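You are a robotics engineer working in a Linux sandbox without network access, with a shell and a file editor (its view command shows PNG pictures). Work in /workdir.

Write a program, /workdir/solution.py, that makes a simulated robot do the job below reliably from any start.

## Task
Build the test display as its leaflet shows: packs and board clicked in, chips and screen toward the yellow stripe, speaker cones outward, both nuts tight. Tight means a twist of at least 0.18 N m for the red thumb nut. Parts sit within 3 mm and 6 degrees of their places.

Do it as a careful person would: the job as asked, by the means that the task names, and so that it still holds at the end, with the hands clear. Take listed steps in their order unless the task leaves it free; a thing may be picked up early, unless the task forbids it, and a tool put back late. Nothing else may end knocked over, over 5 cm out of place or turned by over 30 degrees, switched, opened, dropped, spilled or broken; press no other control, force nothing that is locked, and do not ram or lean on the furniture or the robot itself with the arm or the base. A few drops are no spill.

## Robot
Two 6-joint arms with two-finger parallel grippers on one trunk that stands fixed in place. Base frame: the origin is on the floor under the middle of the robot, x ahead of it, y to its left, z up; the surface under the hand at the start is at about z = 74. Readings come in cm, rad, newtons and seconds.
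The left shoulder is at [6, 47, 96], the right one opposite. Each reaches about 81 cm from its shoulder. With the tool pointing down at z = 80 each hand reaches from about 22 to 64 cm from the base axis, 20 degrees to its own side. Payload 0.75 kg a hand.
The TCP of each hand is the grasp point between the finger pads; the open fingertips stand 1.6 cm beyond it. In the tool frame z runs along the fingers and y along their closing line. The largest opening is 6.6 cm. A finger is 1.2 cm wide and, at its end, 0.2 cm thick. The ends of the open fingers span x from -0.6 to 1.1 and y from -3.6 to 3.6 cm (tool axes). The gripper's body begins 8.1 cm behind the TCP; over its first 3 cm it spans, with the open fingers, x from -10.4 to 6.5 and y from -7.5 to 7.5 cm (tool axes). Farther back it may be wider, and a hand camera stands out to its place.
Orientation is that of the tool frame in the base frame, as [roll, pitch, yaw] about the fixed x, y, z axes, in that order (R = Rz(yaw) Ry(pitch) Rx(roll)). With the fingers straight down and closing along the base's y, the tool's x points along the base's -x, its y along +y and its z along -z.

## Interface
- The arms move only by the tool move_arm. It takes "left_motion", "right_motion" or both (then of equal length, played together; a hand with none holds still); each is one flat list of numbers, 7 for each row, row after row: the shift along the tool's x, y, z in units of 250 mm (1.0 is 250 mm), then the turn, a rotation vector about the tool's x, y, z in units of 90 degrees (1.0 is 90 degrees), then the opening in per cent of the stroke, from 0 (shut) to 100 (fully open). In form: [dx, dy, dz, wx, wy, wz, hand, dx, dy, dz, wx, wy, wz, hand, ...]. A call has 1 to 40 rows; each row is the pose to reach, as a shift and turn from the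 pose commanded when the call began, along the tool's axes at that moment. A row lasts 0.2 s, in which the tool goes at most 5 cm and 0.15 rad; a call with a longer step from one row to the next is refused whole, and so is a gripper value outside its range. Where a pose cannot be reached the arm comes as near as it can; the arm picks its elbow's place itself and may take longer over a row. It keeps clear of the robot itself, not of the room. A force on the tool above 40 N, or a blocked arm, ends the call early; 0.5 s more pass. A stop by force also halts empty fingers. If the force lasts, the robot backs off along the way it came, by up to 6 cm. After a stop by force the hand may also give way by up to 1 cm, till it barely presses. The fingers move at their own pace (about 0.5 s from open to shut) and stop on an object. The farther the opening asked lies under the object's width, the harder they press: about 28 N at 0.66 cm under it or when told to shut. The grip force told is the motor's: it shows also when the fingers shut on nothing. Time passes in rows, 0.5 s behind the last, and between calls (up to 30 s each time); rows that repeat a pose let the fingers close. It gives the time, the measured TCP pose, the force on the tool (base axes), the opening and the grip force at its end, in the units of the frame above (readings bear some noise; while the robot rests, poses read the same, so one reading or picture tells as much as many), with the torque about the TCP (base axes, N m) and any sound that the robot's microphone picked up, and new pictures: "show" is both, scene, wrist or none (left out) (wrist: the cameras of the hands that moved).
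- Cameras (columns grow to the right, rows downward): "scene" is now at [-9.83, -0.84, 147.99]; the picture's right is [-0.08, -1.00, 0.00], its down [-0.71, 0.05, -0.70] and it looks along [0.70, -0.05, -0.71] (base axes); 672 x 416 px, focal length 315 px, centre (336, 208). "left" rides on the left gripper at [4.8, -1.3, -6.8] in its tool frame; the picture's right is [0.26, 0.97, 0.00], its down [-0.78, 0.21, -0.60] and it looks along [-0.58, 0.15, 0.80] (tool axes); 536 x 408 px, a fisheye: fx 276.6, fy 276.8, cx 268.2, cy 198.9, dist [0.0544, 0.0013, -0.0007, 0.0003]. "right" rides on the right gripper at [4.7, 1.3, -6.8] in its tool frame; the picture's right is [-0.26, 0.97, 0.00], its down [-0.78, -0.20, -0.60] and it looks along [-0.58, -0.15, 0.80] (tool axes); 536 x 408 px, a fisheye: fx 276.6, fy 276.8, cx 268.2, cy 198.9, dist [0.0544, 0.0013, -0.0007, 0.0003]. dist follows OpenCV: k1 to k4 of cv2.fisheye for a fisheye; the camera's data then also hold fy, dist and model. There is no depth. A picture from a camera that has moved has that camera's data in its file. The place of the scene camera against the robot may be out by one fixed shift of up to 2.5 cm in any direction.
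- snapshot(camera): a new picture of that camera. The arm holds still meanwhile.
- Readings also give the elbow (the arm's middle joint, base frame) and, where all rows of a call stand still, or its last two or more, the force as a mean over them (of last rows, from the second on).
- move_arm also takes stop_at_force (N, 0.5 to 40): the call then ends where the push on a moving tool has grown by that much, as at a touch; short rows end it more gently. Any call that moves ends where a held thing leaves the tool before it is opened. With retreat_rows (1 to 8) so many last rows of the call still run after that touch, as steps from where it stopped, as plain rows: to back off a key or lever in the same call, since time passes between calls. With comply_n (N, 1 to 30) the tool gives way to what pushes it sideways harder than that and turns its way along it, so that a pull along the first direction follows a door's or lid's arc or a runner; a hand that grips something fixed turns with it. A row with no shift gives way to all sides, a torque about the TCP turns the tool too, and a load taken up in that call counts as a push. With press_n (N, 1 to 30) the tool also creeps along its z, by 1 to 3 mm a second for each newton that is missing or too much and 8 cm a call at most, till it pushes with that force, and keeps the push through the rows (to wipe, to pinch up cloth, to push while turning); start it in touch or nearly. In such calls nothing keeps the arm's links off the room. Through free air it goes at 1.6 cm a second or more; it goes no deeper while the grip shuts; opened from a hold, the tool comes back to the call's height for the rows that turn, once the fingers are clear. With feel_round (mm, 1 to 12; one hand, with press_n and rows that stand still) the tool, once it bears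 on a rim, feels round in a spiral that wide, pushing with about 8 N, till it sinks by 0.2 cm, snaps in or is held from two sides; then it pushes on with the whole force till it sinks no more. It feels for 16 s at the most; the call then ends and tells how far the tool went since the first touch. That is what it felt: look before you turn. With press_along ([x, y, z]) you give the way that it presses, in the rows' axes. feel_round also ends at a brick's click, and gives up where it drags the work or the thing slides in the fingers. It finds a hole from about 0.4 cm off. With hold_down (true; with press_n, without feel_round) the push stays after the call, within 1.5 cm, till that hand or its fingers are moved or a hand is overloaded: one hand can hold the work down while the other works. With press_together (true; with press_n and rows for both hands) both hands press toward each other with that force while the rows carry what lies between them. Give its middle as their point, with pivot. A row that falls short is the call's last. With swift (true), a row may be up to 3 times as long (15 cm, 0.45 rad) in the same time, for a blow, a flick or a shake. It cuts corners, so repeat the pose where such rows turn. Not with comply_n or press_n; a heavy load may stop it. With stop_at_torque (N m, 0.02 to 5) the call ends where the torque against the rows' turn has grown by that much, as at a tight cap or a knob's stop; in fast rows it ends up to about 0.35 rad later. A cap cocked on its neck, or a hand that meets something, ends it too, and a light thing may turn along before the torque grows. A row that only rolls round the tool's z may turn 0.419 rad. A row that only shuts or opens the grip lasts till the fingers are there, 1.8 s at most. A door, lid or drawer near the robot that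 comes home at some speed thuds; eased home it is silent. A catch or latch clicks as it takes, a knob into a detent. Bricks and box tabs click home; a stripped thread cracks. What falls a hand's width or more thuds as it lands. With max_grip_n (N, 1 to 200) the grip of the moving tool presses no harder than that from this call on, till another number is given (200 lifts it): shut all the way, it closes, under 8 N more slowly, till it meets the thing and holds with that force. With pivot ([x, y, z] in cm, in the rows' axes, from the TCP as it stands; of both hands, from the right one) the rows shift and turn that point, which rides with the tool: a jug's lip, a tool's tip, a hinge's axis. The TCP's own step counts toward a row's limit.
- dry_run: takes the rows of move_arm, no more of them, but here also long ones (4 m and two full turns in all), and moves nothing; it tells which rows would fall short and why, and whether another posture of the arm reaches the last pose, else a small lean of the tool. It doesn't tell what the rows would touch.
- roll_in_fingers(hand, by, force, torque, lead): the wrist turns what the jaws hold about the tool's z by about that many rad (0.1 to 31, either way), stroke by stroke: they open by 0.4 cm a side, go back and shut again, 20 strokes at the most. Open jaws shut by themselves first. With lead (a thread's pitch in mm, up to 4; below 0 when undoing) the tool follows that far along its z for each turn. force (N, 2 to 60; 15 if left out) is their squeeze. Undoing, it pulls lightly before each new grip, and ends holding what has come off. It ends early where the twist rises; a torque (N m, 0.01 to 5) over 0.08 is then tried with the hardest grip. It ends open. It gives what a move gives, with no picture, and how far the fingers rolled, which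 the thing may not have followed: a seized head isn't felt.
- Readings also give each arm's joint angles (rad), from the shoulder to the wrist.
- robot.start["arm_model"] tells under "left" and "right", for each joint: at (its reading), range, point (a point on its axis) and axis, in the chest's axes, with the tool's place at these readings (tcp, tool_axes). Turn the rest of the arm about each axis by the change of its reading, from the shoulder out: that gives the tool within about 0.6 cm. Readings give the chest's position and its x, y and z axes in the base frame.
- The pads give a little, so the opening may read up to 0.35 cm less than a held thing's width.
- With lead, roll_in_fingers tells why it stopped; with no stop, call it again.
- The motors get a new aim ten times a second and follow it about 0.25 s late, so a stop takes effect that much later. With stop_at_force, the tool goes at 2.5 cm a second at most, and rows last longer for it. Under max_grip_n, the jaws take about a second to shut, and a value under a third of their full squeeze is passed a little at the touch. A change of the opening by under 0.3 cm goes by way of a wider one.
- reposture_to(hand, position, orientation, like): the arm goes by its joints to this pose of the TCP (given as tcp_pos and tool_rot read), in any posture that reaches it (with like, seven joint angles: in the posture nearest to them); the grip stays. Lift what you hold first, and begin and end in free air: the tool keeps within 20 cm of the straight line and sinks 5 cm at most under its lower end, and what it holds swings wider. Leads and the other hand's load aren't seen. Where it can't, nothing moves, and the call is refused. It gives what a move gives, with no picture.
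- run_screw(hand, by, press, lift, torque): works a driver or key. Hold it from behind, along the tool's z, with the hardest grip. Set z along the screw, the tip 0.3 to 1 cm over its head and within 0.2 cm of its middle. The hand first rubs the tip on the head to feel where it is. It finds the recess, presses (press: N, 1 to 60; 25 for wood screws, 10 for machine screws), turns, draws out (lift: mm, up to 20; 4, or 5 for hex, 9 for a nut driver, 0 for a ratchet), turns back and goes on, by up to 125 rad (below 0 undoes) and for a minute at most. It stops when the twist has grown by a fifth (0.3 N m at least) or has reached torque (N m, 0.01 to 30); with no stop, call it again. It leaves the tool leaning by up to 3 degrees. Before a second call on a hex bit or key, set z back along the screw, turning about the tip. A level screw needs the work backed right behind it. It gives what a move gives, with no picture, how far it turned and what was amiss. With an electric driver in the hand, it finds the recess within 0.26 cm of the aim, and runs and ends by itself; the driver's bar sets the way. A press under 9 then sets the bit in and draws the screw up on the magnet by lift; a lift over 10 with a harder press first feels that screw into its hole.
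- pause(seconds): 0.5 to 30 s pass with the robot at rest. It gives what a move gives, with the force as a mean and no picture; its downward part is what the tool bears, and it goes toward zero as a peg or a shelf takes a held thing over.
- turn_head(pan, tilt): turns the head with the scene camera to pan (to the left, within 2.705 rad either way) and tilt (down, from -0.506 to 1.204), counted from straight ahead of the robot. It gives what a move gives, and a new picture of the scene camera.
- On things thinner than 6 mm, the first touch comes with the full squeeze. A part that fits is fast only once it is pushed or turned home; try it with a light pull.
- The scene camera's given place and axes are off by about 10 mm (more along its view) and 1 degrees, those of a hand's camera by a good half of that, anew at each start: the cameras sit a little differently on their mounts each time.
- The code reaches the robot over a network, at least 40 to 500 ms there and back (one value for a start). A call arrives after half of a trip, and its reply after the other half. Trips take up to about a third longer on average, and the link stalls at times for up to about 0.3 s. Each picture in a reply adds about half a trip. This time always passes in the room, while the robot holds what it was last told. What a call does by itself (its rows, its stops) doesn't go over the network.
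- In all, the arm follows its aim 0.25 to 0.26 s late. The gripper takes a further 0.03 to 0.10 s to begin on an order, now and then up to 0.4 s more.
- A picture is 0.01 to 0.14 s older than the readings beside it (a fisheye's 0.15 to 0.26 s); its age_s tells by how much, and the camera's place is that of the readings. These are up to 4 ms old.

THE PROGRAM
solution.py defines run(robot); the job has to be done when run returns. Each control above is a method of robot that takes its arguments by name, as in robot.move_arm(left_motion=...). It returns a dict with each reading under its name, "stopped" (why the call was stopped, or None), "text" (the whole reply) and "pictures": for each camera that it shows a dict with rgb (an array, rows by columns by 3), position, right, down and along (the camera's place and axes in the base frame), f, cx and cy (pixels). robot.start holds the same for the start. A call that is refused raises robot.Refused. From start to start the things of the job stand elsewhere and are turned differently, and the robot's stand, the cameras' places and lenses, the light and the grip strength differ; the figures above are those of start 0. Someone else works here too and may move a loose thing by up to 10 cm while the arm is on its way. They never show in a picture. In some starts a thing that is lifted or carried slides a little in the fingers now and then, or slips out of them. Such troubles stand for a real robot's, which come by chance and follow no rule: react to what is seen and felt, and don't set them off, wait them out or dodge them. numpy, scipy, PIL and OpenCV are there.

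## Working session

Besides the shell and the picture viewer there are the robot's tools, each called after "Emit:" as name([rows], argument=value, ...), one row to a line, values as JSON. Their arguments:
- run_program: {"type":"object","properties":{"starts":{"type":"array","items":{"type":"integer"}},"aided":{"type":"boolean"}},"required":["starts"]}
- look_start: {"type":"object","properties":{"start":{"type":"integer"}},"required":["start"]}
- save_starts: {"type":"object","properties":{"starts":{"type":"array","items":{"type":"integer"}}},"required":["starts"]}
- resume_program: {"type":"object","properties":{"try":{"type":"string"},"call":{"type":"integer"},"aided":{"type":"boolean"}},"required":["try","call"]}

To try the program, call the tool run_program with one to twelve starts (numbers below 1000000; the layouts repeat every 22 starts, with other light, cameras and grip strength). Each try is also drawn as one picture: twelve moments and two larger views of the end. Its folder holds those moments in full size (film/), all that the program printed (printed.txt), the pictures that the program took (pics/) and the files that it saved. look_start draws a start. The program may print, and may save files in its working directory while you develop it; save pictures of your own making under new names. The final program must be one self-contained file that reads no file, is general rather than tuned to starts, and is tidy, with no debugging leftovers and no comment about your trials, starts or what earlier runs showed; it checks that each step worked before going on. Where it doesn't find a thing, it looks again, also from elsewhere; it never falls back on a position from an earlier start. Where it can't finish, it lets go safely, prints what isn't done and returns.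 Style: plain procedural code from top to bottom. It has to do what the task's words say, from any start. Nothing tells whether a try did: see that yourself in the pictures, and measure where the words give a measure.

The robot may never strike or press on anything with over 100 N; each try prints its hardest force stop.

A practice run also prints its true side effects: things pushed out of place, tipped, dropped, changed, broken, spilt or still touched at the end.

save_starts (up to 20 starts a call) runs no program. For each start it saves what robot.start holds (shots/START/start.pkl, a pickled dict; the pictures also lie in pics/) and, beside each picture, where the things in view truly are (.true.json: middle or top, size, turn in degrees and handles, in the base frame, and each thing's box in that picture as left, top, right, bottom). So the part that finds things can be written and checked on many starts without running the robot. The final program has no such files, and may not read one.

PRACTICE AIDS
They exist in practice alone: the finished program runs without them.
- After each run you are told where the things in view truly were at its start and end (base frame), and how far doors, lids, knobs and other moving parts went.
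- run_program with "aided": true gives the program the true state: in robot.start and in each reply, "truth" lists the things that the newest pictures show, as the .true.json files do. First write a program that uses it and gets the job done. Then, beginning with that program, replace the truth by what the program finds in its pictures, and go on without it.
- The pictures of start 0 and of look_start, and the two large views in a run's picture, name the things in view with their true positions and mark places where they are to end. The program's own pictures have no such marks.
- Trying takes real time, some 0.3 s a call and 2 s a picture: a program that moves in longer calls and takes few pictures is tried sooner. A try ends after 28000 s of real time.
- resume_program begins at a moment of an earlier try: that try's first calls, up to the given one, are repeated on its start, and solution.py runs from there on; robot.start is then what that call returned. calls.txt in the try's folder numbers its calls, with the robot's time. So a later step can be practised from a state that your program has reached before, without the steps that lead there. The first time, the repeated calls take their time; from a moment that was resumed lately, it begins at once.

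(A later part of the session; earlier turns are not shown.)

Emit:
run_program(starts=[0,2,4,31,16,18], aided=true)

```text
start 0: the program ran to its end; ended at 1136 s after 559 calls; force stops 0; side effects: none; picture: runs/019_start0/film.png
truly, at the start (base frame, cm): screen panel middle [29.2, 28.7, 78.6], turned -90.0 degrees; back wall middle [50.2, 28.7, 78.6], turned -90.0 degrees; display lid middle [53.4, 9.6, 76.7], turned -94.0 degrees; slotted post middle [47.4, -6.1, 78.8], turned -96.0 degrees; slotted post middle [46.6, -13.1, 78.8], turned -96.0 degrees; slotted post middle [52.8, -6.8, 78.8], turned -96.0 degrees; slotted post middle [52.0, -13.7, 78.8], turned -96.0 degrees; speaker plate middle [43.5, 32.8, 78.6], turned -90.0 degrees; speaker plate middle [43.5, 24.6, 78.6], turned -90.0 degrees; driver board middle [35.9, 28.7, 77.9], turned -90.0 degrees; battery pack middle [39.9, -5.2, 77.9], turned -96.0 degrees; red thumb nut middle [30.6, -6.0, 75.3], turned -165.0 degrees; battery pack middle [39.1, -12.4, 77.9], turned -96.0 degrees; red thumb nut middle [32.1, -13.7, 75.3], turned -157.0 degrees; display base middle [40.5, 10.5, 79.8], turned -90.0 degrees; panel rack middle [39.7, 28.7, 74.8], turned -90.0 degrees
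truly, at the end (base frame, cm): screen panel middle [29.2, 28.7, 78.6], turned -90.0 degrees; back wall middle [50.4, 28.7, 78.6], turned -90.0 degrees; display lid middle [40.6, 10.4, 85.0], turned -90.0 degrees; slotted post middle [37.5, 17.3, 79.5], turned -90.0 degrees; slotted post middle [43.5, 17.3, 79.5], turned -1.0 degrees; speaker plate middle [43.5, 32.8, 78.6], turned -90.0 degrees; speaker plate middle [43.5, 24.6, 78.6], turned -90.0 degrees; driver board middle [35.8, 28.7, 77.9], turned -90.0 degrees; battery pack middle [39.9, -5.3, 77.9], turned -97.0 degrees; red thumb nut middle [36.9, 22.7, 75.3], turned 177.0 degrees; battery pack middle [39.1, -12.4, 77.9], turned -97.0 degrees; red thumb nut middle [37.5, 17.3, 85.4], turned 97.0 degrees; clean filter middle [36.0, 49.7, 77.1], turned 90.0 degrees; panel rack middle [39.7, 28.7, 74.8], turned -90.0 degrees; filter hood middle [43.5, 64.2, 84.0], turned 90.0 degrees; clogged filter middle [43.5, 64.2, 82.9], turned 90.0 degrees
back left post: left the tool
back left post: left the tool
back left post True
back right post True
front left post True
front right post: no way to take a post
front right post: no way to take a post
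front right post: no way to take a post
front right post: no way to take a post
front right post: no way to take a post
front right post: no way to take a post
front right post: no way to take a post
front right post: no way to take a post
front right post: the post is not where it was
front right post False
lid: left the tool
lid True
front left nut: left the tool
front left nut True
Not done: left pack, right pack, driver board, back left post, back right post, front left post, front right post, right speaker, left speaker, back wall, screen, lid, front left nut, back right nut
559 1136

start 2: the program ran to its end; ended at 846 s after 418 calls; force stops 0; side effects: none; picture: runs/019_start2/film.png
truly, at the start (base frame, cm): screen panel middle [30.6, 19.4, 78.6], turned -92.0 degrees; back wall middle [51.6, 18.8, 78.6], turned -92.0 degrees; display lid middle [56.5, 0.5, 76.7], turned -78.0 degrees; slotted post middle [53.1, -15.2, 78.8], turned -85.0 degrees; slotted post middle [53.8, -22.1, 78.8], turned -85.0 degrees; slotted post middle [58.6, -14.7, 78.8], turned -85.0 degrees; slotted post middle [59.3, -21.6, 78.8], turned -85.0 degrees; speaker plate middle [45.1, 23.1, 78.6], turned -92.0 degrees; speaker plate middle [44.9, 14.9, 78.6], turned -92.0 degrees; driver board middle [37.4, 19.2, 77.9], turned -92.0 degrees; battery pack middle [45.6, -15.8, 77.9], turned -85.0 degrees; red thumb nut middle [39.0, -15.3, 75.3], turned 102.0 degrees; battery pack middle [46.3, -23.0, 77.9], turned -85.0 degrees; red thumb nut middle [39.3, -23.5, 75.3], turned 95.0 degrees; display base middle [40.5, 0.5, 79.8], turned -90.0 degrees; panel rack middle [41.1, 19.1, 74.8], turned -92.0 degrees
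truly, at the end (base frame, cm): screen panel middle [30.6, 19.4, 78.6], turned -92.0 degrees; back wall middle [51.6, 18.8, 78.6], turned -92.0 degrees; display lid middle [40.4, 0.6, 85.0], turned -90.0 degrees; slotted post middle [37.5, -6.3, 79.5], turned 0.0 degrees; slotted post middle [37.5, 7.3, 79.5], turned 0.0 degrees; speaker plate middle [45.1, 23.1, 78.6], turned -92.0 degrees; speaker plate middle [44.9, 14.9, 78.6], turned -92.0 degrees; driver board middle [37.4, 19.2, 77.9], turned -92.0 degrees; battery pack middle [45.6, -15.8, 77.9], turned -85.0 degrees; red thumb nut middle [39.6, 13.2, 75.8], turned -112.0 degrees; battery pack middle [46.3, -23.0, 77.9], turned -85.0 degrees; red thumb nut middle [37.5, 7.3, 85.4], turned 116.0 degrees; clean filter middle [36.0, 39.7, 77.1], turned 90.0 degrees; filter hood middle [43.5, 54.2, 84.0], turned 90.0 degrees; clogged filter middle [43.5, 54.2, 82.9], turned 90.0 degrees; fume extractor middle [43.5, 54.2, 81.8], turned -90.0 degrees
back left post: left the tool
back left post True
back right post: left the tool
back right post True
front left post True
front right post True
lid: left the tool
lid True
front left nut: left the tool
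front left nut: left the tool
front left nut True
Not done: left pack, right pack, driver board, back left post, back right post, front left post, front right post, right speaker, left speaker, back wall, screen, lid, front left nut, back right nut
418 845

start 4: the program ran to its end; ended at 1501 s after 678 calls; force stops 1, the hardest at 42 N; side effects: fx base was pushed out of place; picture: runs/019_start4/film.png
truly, at the start (base frame, cm): screen panel middle [39.5, 24.9, 78.6], turned -82.0 degrees; back wall middle [60.3, 27.8, 78.6], turned -82.0 degrees; display lid middle [59.9, 6.0, 76.7], turned -93.0 degrees; slotted post middle [50.6, -9.4, 78.8], turned -83.0 degrees; slotted post middle [51.5, -16.4, 78.8], turned -83.0 degrees; slotted post middle [56.1, -8.7, 78.8], turned -83.0 degrees; slotted post middle [57.0, -15.6, 78.8], turned -83.0 degrees; speaker plate middle [53.2, 30.9, 78.6], turned -82.0 degrees; speaker plate middle [54.3, 22.8, 78.6], turned -82.0 degrees; driver board middle [46.2, 25.8, 77.9], turned -82.0 degrees; battery pack middle [43.1, -10.3, 77.9], turned -83.0 degrees; red thumb nut middle [36.2, -11.3, 75.3], turned 97.0 degrees; battery pack middle [47.3, -12.2, 77.9], turned 107.0 degrees; red thumb nut middle [35.3, -16.9, 75.3], turned -124.0 degrees; display base middle [45.5, 5.5, 79.8], turned -90.0 degrees; panel rack middle [49.9, 26.3, 74.8], turned -82.0 degrees
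truly, at the end (base frame, cm): screen panel middle [39.3, 24.9, 78.6], turned -82.0 degrees; back wall middle [60.2, 27.7, 78.6], turned -82.0 degrees; display lid middle [59.9, 6.0, 76.7], turned -93.0 degrees; slotted post middle [48.5, 12.3, 79.5], turned 0.0 degrees; slotted post middle [39.9, -0.8, 78.3], turned -33.0 degrees; slotted post middle [48.5, -1.3, 79.5], turned 0.0 degrees; slotted post middle [42.5, 12.3, 79.5], turned 0.0 degrees; speaker plate middle [53.0, 30.9, 78.6], turned -82.0 degrees; speaker plate middle [54.1, 22.7, 78.6], turned -82.0 degrees; driver board middle [45.9, 25.7, 77.9], turned -82.0 degrees; battery pack middle [43.1, -10.3, 77.9], turned -83.0 degrees; red thumb nut middle [36.1, -11.3, 75.3], turned 97.0 degrees; battery pack middle [47.3, -12.2, 77.9], turned 107.0 degrees; red thumb nut middle [35.3, -16.9, 75.3], turned -125.0 degrees; panel rack middle [49.8, 26.3, 74.8], turned -82.0 degrees; display base middle [45.5, 5.5, 79.8], turned -90.0 degrees
post: left the tool
back left post: left the tool
back left post True
back right post True
front left post True
front right post: no way to take a post
front right post: no way to take a post
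front right post: no way to take a post
front right post: no way to take a post
front right post: the post is not where it was
front right post: the grip on the post is amiss
front right post: the left arm was stopped: stopped in row 3 (left hand): the force on the tool passed its limit at 42 N (the readings are from after the stop); the commanded pose is now the measured one
front right post: the post is not where it was
  File "solution.py", line 2145, in take_view
    view = _take_view(job, arm); dump_job(job, 'fits/job_%04d.pkl' % DEV.calls); return view
  File "solution.py", line 1210, in take_view
    view = make_view(order(job, "snapshot", camera=arm.name)["pictures"][arm.name])
                     ~~~~~^^^^^^^^^^^^^^^^^^^^^^^^^^^^^^^^^^
  File "solution.py", line 829, in order
    reply = getattr(job.robot, name)(**arguments)
  File "solution.py", line 2120, in go
    if DEV.clock > LIMIT: raise TimeoutError('dev limit')
                          ^^^^^^^^^^^^^^^^^^^^^^^^^^^^^^^
TimeoutError: dev limit

678 1501

start 31: the program ran to its end; ended at 1306 s after 653 calls; force stops 4, the hardest at 51 N; side effects: mo nut0 on the floor; picture: runs/019_start31/film.png
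truly, at the start (base frame, cm): screen panel middle [32.2, 17.7, 78.6], turned -89.0 degrees; back wall middle [53.2, 18.0, 78.6], turned -89.0 degrees; display lid middle [50.8, -4.0, 76.7], turned -78.0 degrees; slotted post middle [43.9, -20.5, 78.8], turned -95.0 degrees; slotted post middle [43.3, -27.5, 78.8], turned -95.0 degrees; slotted post middle [49.4, -21.0, 78.8], turned -95.0 degrees; slotted post middle [48.8, -28.0, 78.8], turned -95.0 degrees; speaker plate middle [46.5, 22.0, 78.6], turned -89.0 degrees; speaker plate middle [46.6, 13.8, 78.6], turned -89.0 degrees; driver board middle [38.9, 17.8, 77.9], turned -89.0 degrees; battery pack middle [39.4, -19.2, 77.9], turned 72.0 degrees; red thumb nut middle [29.1, -21.5, 75.3], turned 102.0 degrees; battery pack middle [32.0, -17.4, 77.9], turned 166.0 degrees; red thumb nut middle [28.8, -26.3, 75.3], turned 85.0 degrees; post board middle [38.6, -23.6, 75.2], turned -95.0 degrees; display base middle [35.5, -4.5, 79.8], turned -90.0 degrees
truly, at the end (base frame, cm): screen panel middle [32.2, 17.7, 78.6], turned -89.0 degrees; back wall middle [53.2, 18.0, 78.6], turned -89.0 degrees; display lid middle [35.5, -4.4, 85.0], turned -90.0 degrees; slotted post middle [29.2, -7.9, 76.4], turned 75.0 degrees; slotted post middle [32.5, 2.3, 79.5], turned 180.0 degrees; slotted post middle [38.5, 2.3, 79.5], turned -90.0 degrees; speaker plate middle [46.5, 22.0, 78.6], turned -89.0 degrees; speaker plate middle [46.6, 13.8, 78.6], turned -89.0 degrees; driver board middle [38.9, 17.8, 77.9], turned -89.0 degrees; battery pack middle [39.3, -19.2, 77.9], turned 72.0 degrees; battery pack middle [31.9, -17.4, 77.9], turned 166.0 degrees; red thumb nut middle [32.5, 2.3, 85.4], turned 148.0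 degrees; filter hood middle [39.3, 49.1, 84.0], turned 91.0 degrees; clean filter middle [31.0, 34.7, 77.1], turned 90.0 degrees; clogged filter middle [39.3, 49.1, 82.9], turned 91.0 degrees; fume extractor middle [39.3, 49.1, 81.8], turned -89.0 degrees
back left post: left the tool
back left post True
back right post: left the tool
back right post True
front left post: no way to take a post
front left post True
front right post: the post is not where it was
front right post: the post is not where it was
front right post: the post is not where it was
front right post: the left arm was stopped: stopped in row 17 (left hand): the force on the tool passed its limit at 42 N (the readings are from after the stop); the commanded pose is now the measured one
front right post: the post is not where it was
front right post: the left arm was stopped: stopped in row 11 (left hand): the force on the tool passed its limit at 47 N (the readings are from after the stop); the commanded pose is now the measured one
front right post: the left arm was stopped: stopped in row 13 (left hand): the force on the tool passed its limit at 51 N (the readings are from after the stop); the commanded pose is now the measured one
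front right post: the post is not where it was
front right post: the left arm was stopped: stopped in row 3 (left hand): the force on the tool passed its limit at 51 N (the readings are from after the stop); the commanded pose is now the measured one
front right post False
lid: left the tool
lid True
front left nut: left the tool
front left nut True
Not done: left pack, right pack, driver board, back left post, back right post, front left post, front right post, right speaker, left speaker, back wall, screen, lid, front left nut, back right nut
653 1306

start 16: the program ran to its end; ended at 1163 s after 599 calls; force stops 1, the hardest at 40 N; side effects: none; picture: runs/019_start16/film.png
truly, at the start (base frame, cm): screen panel middle [38.5, 11.1, 78.6], turned -86.0 degrees; back wall middle [59.4, 12.6, 78.6], turned -86.0 degrees; display lid middle [59.1, -9.3, 76.7], turned -105.0 degrees; slotted post middle [49.9, -26.6, 78.8], turned -94.0 degrees; slotted post middle [49.4, -33.6, 78.8], turned -94.0 degrees; slotted post middle [55.4, -27.0, 78.8], turned -94.0 degrees; slotted post middle [54.9, -33.9, 78.8], turned -94.0 degrees; speaker plate middle [52.5, 16.2, 78.6], turned -86.0 degrees; speaker plate middle [53.1, 8.0, 78.6], turned -86.0 degrees; driver board middle [45.2, 11.6, 77.9], turned -86.0 degrees; battery pack middle [41.4, -27.1, 78.5], turned 146.0 degrees; red thumb nut middle [35.9, -27.2, 75.3], turned -159.0 degrees; battery pack middle [44.7, -32.9, 77.9], turned 85.0 degrees; red thumb nut middle [39.3, -33.0, 75.3], turned -138.0 degrees; display base middle [45.5, -9.5, 79.8], turned -90.0 degrees; post board middle [44.7, -29.8, 75.2], turned -94.0 degrees
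truly, at the end (base frame, cm): screen panel middle [38.4, 11.2, 78.6], turned -86.0 degrees; back wall middle [59.5, 12.7, 78.6], turned -86.0 degrees; display lid middle [45.6, -9.4, 85.0], turned -90.0 degrees; slotted post middle [48.5, -2.7, 79.5], turned 0.0 degrees; slotted post middle [51.8, -30.8, 78.8], turned -48.0 degrees; slotted post middle [42.5, -2.7, 79.5], turned 0.0 degrees; slotted post middle [48.5, -16.3, 79.5], turned 90.0 degrees; speaker plate middle [52.8, 16.3, 78.6], turned -86.0 degrees; speaker plate middle [53.8, 8.2, 78.5], turned -86.0 degrees; driver board middle [45.6, 11.7, 77.9], turned -86.0 degrees; battery pack middle [41.4, -27.1, 78.5], turned 146.0 degrees; red thumb nut middle [42.5, -2.7, 85.4], turned 124.0 degrees; battery pack middle [44.6, -32.9, 77.9], turned 85.0 degrees; red thumb nut middle [39.2, -33.0, 75.3], turned -138.0 degrees; hood nut middle [48.5, 44.2, 88.9], turned -90.0 degrees; filter hood middle [48.5, 44.2, 84.0], turned 90.0 degrees
back left post: left the tool
back left post True
back right post: left the tool
back right post: the post is not where it was
back right post True
front left post True
front right post: no way to take a post
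front right post: the left arm was stopped: stopped in row 5 (left hand): the force on the tool passed its limit at 40 N (the readings are from after the stop); the commanded pose is now the measured one
front right post: the grip on the post is amiss
front right post: the post is not where it was
front right post: no way to take a post
front right post: no way to take a post
front right post: no way to take a post
front right post: no way to take a post
front right post: the post is not where it was
front right post False
lid: left the tool
lid True
front left nut: left the tool
front left nut True
Not done: left pack, right pack, driver board, back left post, back right post, front left post, front right post, right speaker, left speaker, back wall, screen, lid, front left nut, back right nut
599 1163

start 18: the program ran to its end; ended at 1505 s after 693 calls; force stops 1, the hardest at 51 N; side effects: none; picture: runs/019_start18/film.png
truly, at the start (base frame, cm): screen panel middle [29.1, 5.4, 78.6], turned -89.0 degrees; back wall middle [50.1, 5.9, 78.6], turned -89.0 degrees; display lid middle [47.1, -15.2, 76.7], turned -93.0 degrees; slotted post middle [42.4, -30.0, 78.8], turned -95.0 degrees; slotted post middle [41.8, -37.0, 78.8], turned -95.0 degrees; slotted post middle [47.9, -30.5, 78.8], turned -95.0 degrees; slotted post middle [47.3, -37.4, 78.8], turned -95.0 degrees; speaker plate middle [43.4, 9.9, 78.6], turned -89.0 degrees; speaker plate middle [43.6, 1.7, 78.6], turned -89.0 degrees; driver board middle [35.9, 5.6, 77.9], turned -89.0 degrees; battery pack middle [30.0, -32.9, 76.4], turned -46.0 degrees; red thumb nut middle [28.0, -28.7, 75.3], turned 85.0 degrees; battery pack middle [31.5, -36.9, 77.9],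 turned -99.0 degrees; red thumb nut middle [27.2, -35.8, 75.4], turned 85.0 degrees; display base middle [35.5, -14.5, 79.8], turned -90.0 degrees; panel rack middle [39.6, 5.7, 74.8], turned -89.0 degrees
truly, at the end (base frame, cm): screen panel middle [29.8, 5.5, 78.6], turned -90.0 degrees; back wall middle [50.4, 5.6, 78.6], turned -90.0 degrees; display lid middle [47.1, -15.2, 76.7], turned -93.0 degrees; slotted post middle [38.5, -21.3, 79.5], turned -90.0 degrees; slotted post middle [42.0, -1.0, 77.6], turned 4.0 degrees; slotted post middle [38.5, -7.7, 79.5], turned -1.0 degrees; slotted post middle [41.8, -1.9, 75.6], turned 16.0 degrees; speaker plate middle [44.1, 9.6, 78.5], turned -90.0 degrees; speaker plate middle [44.1, 1.4, 78.5], turned -90.0 degrees; driver board middle [36.6, 5.5, 77.9], turned -90.0 degrees; battery pack middle [29.8, -33.0, 76.4], turned -46.0 degrees; red thumb nut middle [27.8, -28.7, 75.3], turned 85.0 degrees; battery pack middle [31.3, -36.9, 77.9], turned -99.0 degrees; red thumb nut middle [27.0, -35.8, 75.4], turned 85.0 degrees; clean filter middle [31.0, 24.5, 77.1], turned 92.0 degrees; panel rack middle [39.9, 5.5, 74.8], turned -90.0 degrees
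back left post: left the tool
back left post: left the tool
back left post: left the tool
back left post True
back right post True
front left post: no way to take a post
front left post: the post is not where it was
front left post: the grip on the post is amiss
front left post: the post is not where it was
front left post: the grip on the post is amiss
front left post: the post is not where it was
front left post: the left arm was stopped: stopped in row 7 (left hand): the force on the tool passed its limit at 51 N (the readings are from after the stop); the commanded pose is now the measured one
front left post: the post is not where it was
front left post: the post is not where it was
front left post False
front right post: the post is not where it was
front right post: the post is not where it was
front right post: the post is not where it was
front right post: the post is not where it was
front right post: the post is not where it was
front right post: no way to take a post
front right post: the post is not where it was
  File "solution.py", line 2145, in take_view
    view = _take_view(job, arm); dump_job(job, 'fits/job_%04d.pkl' % DEV.calls); return view
  File "solution.py", line 1210, in take_view
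    view = make_view(order(job, "snapshot", camera=arm.name)["pictures"][arm.name])
                     ~~~~~^^^^^^^^^^^^^^^^^^^^^^^^^^^^^^^^^^
  File "solution.py", line 829, in order
    reply = getattr(job.robot, name)(**arguments)
  File "solution.py", line 2120, in go
    if DEV.clock > LIMIT: raise TimeoutError('dev limit')
                          ^^^^^^^^^^^^^^^^^^^^^^^^^^^^^^^
TimeoutError: dev limit

693 1505
```

```bash
cd /workdir; for r in 0 4 31; do echo "== $r"; grep -E " DROP | loose | TRUTH |TROUBLE|MOVE|STOPPED" runs/019_start$r/trace.txt | awk '/DROP/{f=1} f' | cut -c1-175 | grep -v "TRUTH" | head -42; done
```

```text
== 0
44 110s DROP post lift [47.2 -14.2 81.9]
48 116s TROUBLE left the tool
54 124s MOVE back left post post right 0 False
76 164s MOVE back left post post left 0 True
88 192s DROP post hover [44.6 16.8 91.0]
93 203s TROUBLE left the tool
109 229s loose post 0.52 39.07 [29.3 24.6 77.7] 52.79 104.54
113 239s loose post 0.09 41.58 [28.3 22.8 84.9] 90.81 -87.92
121 254s loose post 0.54 62.83 [28.5 28.6 75.3] 90.65 -89.86
125 263s MOVE back left post post right 7 False
148 310s MOVE back left post post left 0 True
187 382s MOVE back right post post right 28 True
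218 445s MOVE front left post post right 14 False
240 485s MOVE front left post post left 0 True
268 540s TROUBLE no way to take a post
276 555s loose post 0.66 84.82 [28.6 29.7 75.1] 89.20 -90.42
280 565s TROUBLE no way to take a post
288 579s loose post 0.78 74.55 [29.3 27.3 76.2] 89.34 90.56
292 587s TROUBLE no way to take a post
300 604s loose post 0.63 83.07 [28.6 28.3 75.2] 91.65 88.90
304 612s TROUBLE no way to take a post
312 629s loose post 0.69 83.15 [28.6 28.5 75.1] 89.53 -90.51
316 637s TROUBLE no way to take a post
324 654s loose post 0.76 74.22 [29.5 27.4 75.9] 82.77 -98.87
328 661s TROUBLE no way to take a post
336 677s loose post 0.58 84.25 [28.5 29.2 75.2] 89.12 -91.46
340 688s TROUBLE no way to take a post
348 701s loose post 0.78 73.38 [29.4 27.1 76.1] 89.46 90.59
352 712s loose post 0.34 8.21 [45.5 37.2 86.7] 73.11 -177.88
360 727s loose post 0.41 73.63 [29.6 27.2 75.9] 89.79 -93.19
364 738s loose post 0.26 19.80 [39.3 19.4 87.3] 70.17 145.04
372 757s loose post 0.65 81.00 [28.6 30.0 75.1] 88.90 -91.17
376 766s TROUBLE no way to take a post
384 780s loose post 0.78 75.23 [29.4 27.5 75.9] 89.34 -92.91
388 790s loose post 0.39 8.28 [46.5 38.5 86.5] 69.32 -160.42
396 806s loose post 0.59 65.71 [30.1 26.9 75.5] 91.74 88.41
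400 816s MOVE front right post post left 50 False
404 828s TROUBLE the post is not where it was
414 848s loose post 0.60 81.49 [28.5 27.5 75.1] 90.17 -89.90
418 858s MOVE lid lid left 21 True
433 888s DROP lid hover [41.3 9.85 87.9]
438 898s TROUBLE left the tool
== 4
47 127s DROP post hover [36.1 -3.00 80.3]
51 138s TROUBLE left the tool
73 182s MOVE back left post post left 7 True
84 206s DROP post mid [39.6 -0.27 83.4]
88 212s TROUBLE left the tool
99 235s loose post 0.45 45.41 [40.3 18.8 76.6] 87.41 -89.39
103 245s loose post 0.29 8.51 [56.1 -7.62 86.2] 66.27 168.42
111 263s loose post 0.43 77.52 [40.5 19.5 76.2] 98.77 -79.57
115 272s MOVE back left post post right 14 False
144 326s MOVE back left post post left 7 True
172 383s MOVE back right post post right 28 True
200 444s MOVE front left post post right 14 False
222 489s MOVE front left post post left 0 True
250 549s TROUBLE no way to take a post
258 563s loose post 0.78 66.30 [40.9 24.1 76.3] 91.03 -84.69
262 572s loose post 0.02 17.63 [38.9 28.7 88.0] 21.65 -169.00
270 588s loose post 0.63 58.67 [41.1 23.6 76.0] 86.72 -82.05
274 599s loose post 0.03 31.21 [42.1 23.1 84.9] 89.93 -35.09
282 614s loose post 0.79 60.64 [41.0 25.1 76.2] 91.45 93.39
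286 623s loose post 0.30 26.46 [53.3 50.6 87.7] 41.14 164.86
294 639s loose post 0.65 55.95 [41.0 23.3 76.3] 92.40 -82.39
298 648s loose post 0.16 49.90 [39.8 22.9 84.9] 87.31 -85.65
306 665s loose post 0.65 64.27 [45.4 44.3 75.1] 90.24 -8.63
310 677s loose post 0.84 46.33 [51.3 56.4 85.4] 98.05 -65.56
323 704s loose post 0.15 27.04 [45.4 -12.9 77.5] 55.61 -10.43
323 704s loose post -0.02 16.61 [46.1 3.62 87.1] 64.55 -132.11
332 727s loose post 0.69 48.94 [69.5 12.5 77.2] 58.03 106.57
336 738s loose post 0.73 21.04 [64.1 38.4 86.7] 107.33 -136.45
336 738s TROUBLE no way to take a post
344 757s loose post 0.80 65.22 [41.1 23.7 76.2] 90.33 -83.41
348 767s loose post 0.04 64.68 [39.6 25.8 84.8] 89.81 -82.60
356 782s loose post 0.63 62.35 [41.0 23.5 75.9] 86.74 -84.06
360 792s loose post 0.04 9.96 [39.3 31.8 88.3] 43.02 -154.64
368 806s loose post 0.77 62.69 [40.9 25.5 76.3] 91.96 93.33
372 816s loose post 0.62 12.01 [50.8 47.5 87.0] 60.81 165.57
380 832s loose post 0.68 56.72 [40.9 24.2 76.4] 87.25 97.97
384 842s loose post 0.19 47.60 [39.9 22.5 84.9] 87.93 -84.49
392 860s loose post 0.64 63.15 [45.3 44.2 75.2] 87.81 173.72
396 871s loose post 0.79 45.60 [50.9 56.4 85.6] 84.13 110.44
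409 899s loose post 0.22 18.22 [45.8 -12.6 76.4] 89.58 166.93
409 899s loose post 0.01 16.08 [46.1 3.48 87.3] 66.27 -134.66
418 923s loose post 0.63 52.91 [69.0 12.7 77.6] 62.60 99.28
== 31
46 109s DROP post up [50.1 -20.5 85.0]
50 114s TROUBLE left the tool
66 138s loose post 0.43 38.41 [61.1 -8.83 78.7] 37.88 -144.10
70 149s loose post 0.23 22.57 [56.3 -4.31 87.9] 68.36 -122.00
78 166s loose post 0.52 64.29 [61.4 -6.92 78.5] 37.17 -168.65
82 175s loose post 0.29 38.89 [55.4 -2.38 86.8] 99.79 -141.59
90 192s loose post 0.17 23.06 [33.1 -18.0 77.7] 46.91 -42.97
90 192s loose post 0.17 46.10 [56.7 8.78 84.8] 90.27 -152.96
98 211s loose post 0.33 41.90 [51.9 -16.6 75.6] 93.61 -110.59
102 219s MOVE back left post post right 21 True
128 265s MOVE back right post post right 0 True
140 294s DROP post hover [39.5 -10.6 90.7]
145 303s TROUBLE left the tool
161 326s loose post 0.50 17.53 [58.0 -8.59 79.1] 47.63 -147.19
161 326s loose post 0.89 2.23 [55.7 -26.7 89.4] 20.71 118.81
169 345s loose post 0.06 36.12 [38.9 -19.4 79.0] 10.45 74.94
169 345s loose post 0.07 20.38 [31.2 6.05 87.1] 76.55 -105.12
178 367s loose post 0.64 50.10 [32.0 17.6 76.7] 90.85 90.42
182 375s MOVE back right post post right 0 True
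207 427s TROUBLE no way to take a post
215 442s loose post 0.29 31.58 [37.7 -19.5 78.3] 18.31 -0.60
215 442s loose post 0.57 20.87 [58.2 -27.6 87.5] 43.88 -157.89
223 461s loose post 0.39 88.47 [62.0 -6.39 78.6] 57.29 89.77
227 470s loose post 0.10 21.64 [47.9 -0.01 85.9] 71.37 -104.70
235 487s loose post 0.11 34.45 [38.8 -18.2 78.3] 20.19 -153.62
235 487s loose post 0.33 19.65 [38.2 11.2 85.5] 95.16 80.13
243 506s loose post 0.32 53.33 [51.7 -16.2 75.1] 91.56 -118.11
256 529s loose post 0.76 53.34 [32.8 18.2 75.0] 90.14 90.94
260 540s loose post 0.69 38.29 [48.9 35.0 89.3] 33.72 54.87
272 561s loose post 0.67 55.85 [32.9 18.3 75.2] 89.51 -90.46
276 572s MOVE front left post post right 50 True
302 635s MOVE front right post post right -58 False
306 646s TROUBLE the post is not where it was
317 665s loose post 0.61 55.13 [32.8 17.9 75.0] 90.10 91.16
321 675s MOVE front right post post left 58 False
327 688s TROUBLE the post is not where it was
337 706s loose post 0.59 55.57 [32.7 19.3 75.0] 89.91 -90.94
341 715s MOVE front right post post right -50 False
346 727s TROUBLE the post is not where it was
357 746s loose post 0.60 59.14 [32.6 17.6 74.9] 89.70 90.35
361 755s loose post 0.86 13.44 [48.8 25.6 85.8] 89.46 169.67
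369 770s loose post 0.66 68.59 [32.5 16.9 75.1] 90.08 91.41
```

```bash
cd /workdir && for r in 0 2 31 16; do echo "== $r"; grep -E " DROP | loose | TRUTH |TROUBLE|MOVE|STOPPED|gripped|ATTEMPT" runs/019_start$r/trace.txt | awk '/DROP lid/{f=1} f' | cut -c1-150 | head -24; done; grep -B3 -A3 STOPPED runs/019_start16/trace.txt | cut -c1-150 | head; grep -E "MOVE|loose" runs/019_start16/trace.txt | sed -n 1,24p | cut -c1-100
```

```text
== 0
433 888s DROP lid hover [41.3 9.85 87.9]
438 898s TROUBLE left the tool
450 918s loose lid 0.78 335.04 [45.1 6.65 79.3] 24.59 161.20
450 918s TRUTH [([40.5, 10.5, 85.0], -90, 0)]
454 927s loose lid 0.98 371.72 [40.8 9.76 85.1] 2.25 179.89
454 927s TRUTH [([40.5, 10.5, 85.0], -90, 0)]
458 936s MOVE lid lid left 0 True
465 947s gripped 1.32 [0.08 0.32 0.36 -0.22 -0.04 0.13]
476 964s ATTEMPT lid 0 True
481 973s MOVE front left nut nut left 0 True
491 995s gripped 2.32 [0.14 0.05 -0.90 -0.41 0.24 -0.09]
495 1010s DROP nut hover [38.6 16.9 87.5]
500 1021s TROUBLE left the tool
512 1040s loose nut 1.05 20.11 [37.6 21.8 75.4] 0.92 148.84
512 1040s TRUTH [([36.9, 22.7, 75.3], 177, 0), ([32.1, -13.7, 75.3], -157, 0)]
512 1040s MOVE front left nut nut right 0 False
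520 1060s gripped 2.32 [-2.44 0.65 0.02 -0.28 -0.39 -0.24]
534 1083s MOVE front left nut nut left 0 True
543 1104s gripped 2.31 [-0.84 -0.50 -0.76 -0.04 0.09 0.06]
553 1124s ATTEMPT nut 0 True
== 2
247 483s DROP lid lift [57.3 0.25 78.8]
251 492s TROUBLE left the tool
262 514s loose lid 0.99 457.86 [57.6 0.46 76.0] 6.13 -159.13
262 514s TRUTH [([56.8, 0.6, 76.7], -69, 0)]
266 522s MOVE lid lid left 42 True
276 545s gripped 1.31 [0.69 -0.64 0.30 -0.32 -0.03 0.88]
285 562s ATTEMPT lid 0 True
290 571s MOVE front left nut nut right 0 False
298 591s gripped 2.51 [-0.14 -0.17 -0.55 0.07 -0.06 -0.09]
299 592s DROP nut lift [39.7 -24.0 77.5]
303 601s TROUBLE left the tool
313 616s loose nut 0.92 23.40 [39.7 -23.9 75.3] 3.91 -19.81
313 616s TRUTH [([38.9, -15.3, 75.3], 102, 0), ([39.4, -23.6, 75.3], 95, 0)]
313 616s MOVE front left nut nut right 7 False
322 637s gripped 2.49 [-0.08 0.24 -0.88 0.21 -0.06 -0.10]
336 668s MOVE front left nut nut left 0 True
346 691s gripped 2.34 [1.27 0.81 2.33 -0.21 -0.14 -0.19]
350 703s DROP nut hover [38.5 7.32 87.4]
355 713s TROUBLE left the tool
367 736s loose nut 0.89 19.91 [40.2 12.9 75.8] 93.28 -24.12
367 736s TRUTH [([39.6, 13.2, 75.8], -112, 90), ([39.4, -23.6, 75.3], 95, 0)]
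367 736s MOVE front left nut nut right 0 False
376 760s gripped 2.49 [-1.17 1.32 -1.88 -0.11 -0.41 0.11]
392 792s MOVE front left nut nut left 0 True
== 31
539 1096s DROP lid mid [51.1 -3.57 87.7]
543 1102s TROUBLE left the tool
553 1119s loose lid 0.98 468.82 [51.1 -3.57 75.9] 5.19 13.06
553 1119s TRUTH [([50.2, -3.9, 76.7], -79, 0)]
557 1128s MOVE lid lid right 21 True
568 1143s gripped 1.29 [0.72 0.65 -0.61 -0.11 0.03 -0.20]
576 1159s ATTEMPT lid 0 True
581 1167s MOVE front left nut nut right 0 True
589 1179s gripped 2.47 [0.47 0.08 -0.09 0.15 -0.05 0.11]
593 1191s DROP nut hover [33.3 2.94 87.1]
598 1200s TROUBLE left the tool
611 1223s TRUTH [([1.4, 49.2, 1.2], -66, 90), ([28.8, -26.3, 75.3], 85, 0)]
611 1223s TRUTH [([1.4, 49.2, 1.2], -66, 90), ([28.8, -26.3, 75.3], 85, 0)]
619 1238s TRUTH [([1.4, 49.2, 1.2], -66, 90), ([28.8, -26.3, 75.3], 85, 0)]
619 1238s TRUTH [([1.4, 49.2, 1.2], -66, 90), ([28.8, -26.3, 75.3], 85, 0)]
627 1254s loose nut 1.04 18.09 [51.8 32.0 75.5] 109.47 21.87
627 1254s TRUTH [([1.4, 49.2, 1.2], -66, 90), ([28.8, -26.3, 75.3], 85, 0)]
627 1254s MOVE front left nut nut right 0 True
635 1273s gripped 2.47 [1.45 -0.45 0.21 0.07 0.17 0.06]
647 1295s ATTEMPT nut 0 True
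== 16
510 1008s DROP lid hover [46.4 -9.03 87.6]
514 1016s TROUBLE left the tool
536 1055s ATTEMPT lid 0 False
544 1064s ATTEMPT lid 0 True
549 1072s MOVE front left nut nut right 0 True
558 1087s gripped 2.30 [-0.46 0.24 -0.35 -0.06 0.09 0.15]
560 1089s DROP nut up [37.0 -26.9 80.3]
564 1098s TROUBLE left the tool
574 1112s loose nut 1.02 23.55 [37.2 -26.8 75.1] 2.89 76.77
574 1112s TRUTH [([36.2, -27.1, 75.3], -159, 0), ([39.2, -33.0, 75.3], -138, 0)]
574 1112s MOVE front left nut nut right 0 True
582 1128s gripped 2.30 [0.06 -0.28 -0.59 -0.01 0.30 -0.40]
593 1151s ATTEMPT nut 0 True
305 598s measure post left 0.47 85 [-2.23 -2.09 1.40 -2.10 7.73 0.89] 
307 605s measure post left 0.32 72 [-4.16 1.90 2.88 1.33 -1.34 1.16] 
308 606s settle 0 [-0.98 0.78 -0.53] [0.15 -0.04 0.21]
309 608s STOPPED stopped in row 5 (left hand): the force on the tool passed its limit at 40 N (the readings are from after the stop); the commanded po
309 608s TROUBLE the left arm was stopped: stopped in row 5 (left hand): the force on the tool passed its limit at 40 N (the readings are from after t
311 613s FIND AGAIN post
319 628s loose post 0.64 54.97 [38.7 11.0 76.1] 89.52 -85.83
36 82s loose pack 0.63 80.13 [45.7 -32.5 77.8] 1.59 178.94
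36 82s loose pack 0.59 75.63 [42.3 -26.7 78.4] 2.37 -122.29
36 82s loose nut 1.09 23.35 [40.2 -32.7 75.2] 4.99 69.53
36 82s loose nut 1.08 23.49 [36.7 -26.9 75.2] 1.58 59.42
36 82s MOVE back left post post right -28 True
60 133s loose post 0.43 48.84 [52.5 -30.3 79.0] 7.18 -108.78
64 142s MOVE back left post post right -28 True
93 194s MOVE back right post post right 0 True
126 247s loose post 0.36 53.30 [43.9 -32.3 75.5] 86.05 40.03
130 255s loose post -0.13 5.80 [51.3 -17.8 87.0] 66.61 -114.94
138 269s loose post 0.75 66.73 [56.3 -30.7 79.0] 47.60 82.68
142 276s MOVE back right post post right 0 True
156 298s loose post 0.14 57.25 [44.4 -33.2 77.9] 41.85 92.23
156 298s loose post -0.04 17.31 [42.4 -39.2 88.7] 17.01 82.38
164 317s loose post 0.24 75.51 [53.6 -30.5 78.4] 26.27 -17.71
164 317s loose post 0.24 7.17 [41.2 -14.5 86.4] 65.82 -97.38
172 336s loose post 0.82 82.92 [71.4 -4.90 77.3] 75.75 76.92
176 343s loose post 0.65 12.24 [42.9 -0.46 86.9] 79.03 86.47
184 360s loose post 0.66 59.33 [73.0 -28.5 76.2] 106.74 179.91
188 369s loose post -0.20 15.02 [40.6 -30.5 87.5] 39.90 4.15
196 385s loose post 0.53 42.82 [38.4 10.2 75.8] 94.54 -93.94
200 393s MOVE back right post post right 50 False
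228 444s MOVE back right post post right 0 True
252 492s MOVE front left post post right 14 True
```

```bash
cd /workdir; ls; wc -l src/*
```

```text
build.py
dev
fv.py
mont.py
pics
runs
shots
solution.py
src
src_bak_0500
src_bak_0720
src_v1
start0
sub.py
tr.sh
v
      0 src/__pycache__
    131 src/a_geom.py
    121 src/b_solid.py
    127 src/c_parts.py
    255 src/d_vision.py
    124 src/e_calib.py
     55 src/f_room.py
    162 src/g_motion.py
    217 src/h_plan.py
    134 src/i_look.py
    261 src/j_find.py
    273 src/k_skills.py
     89 src/l_nuts.py
    142 src/m_job.py
   2091 total
```

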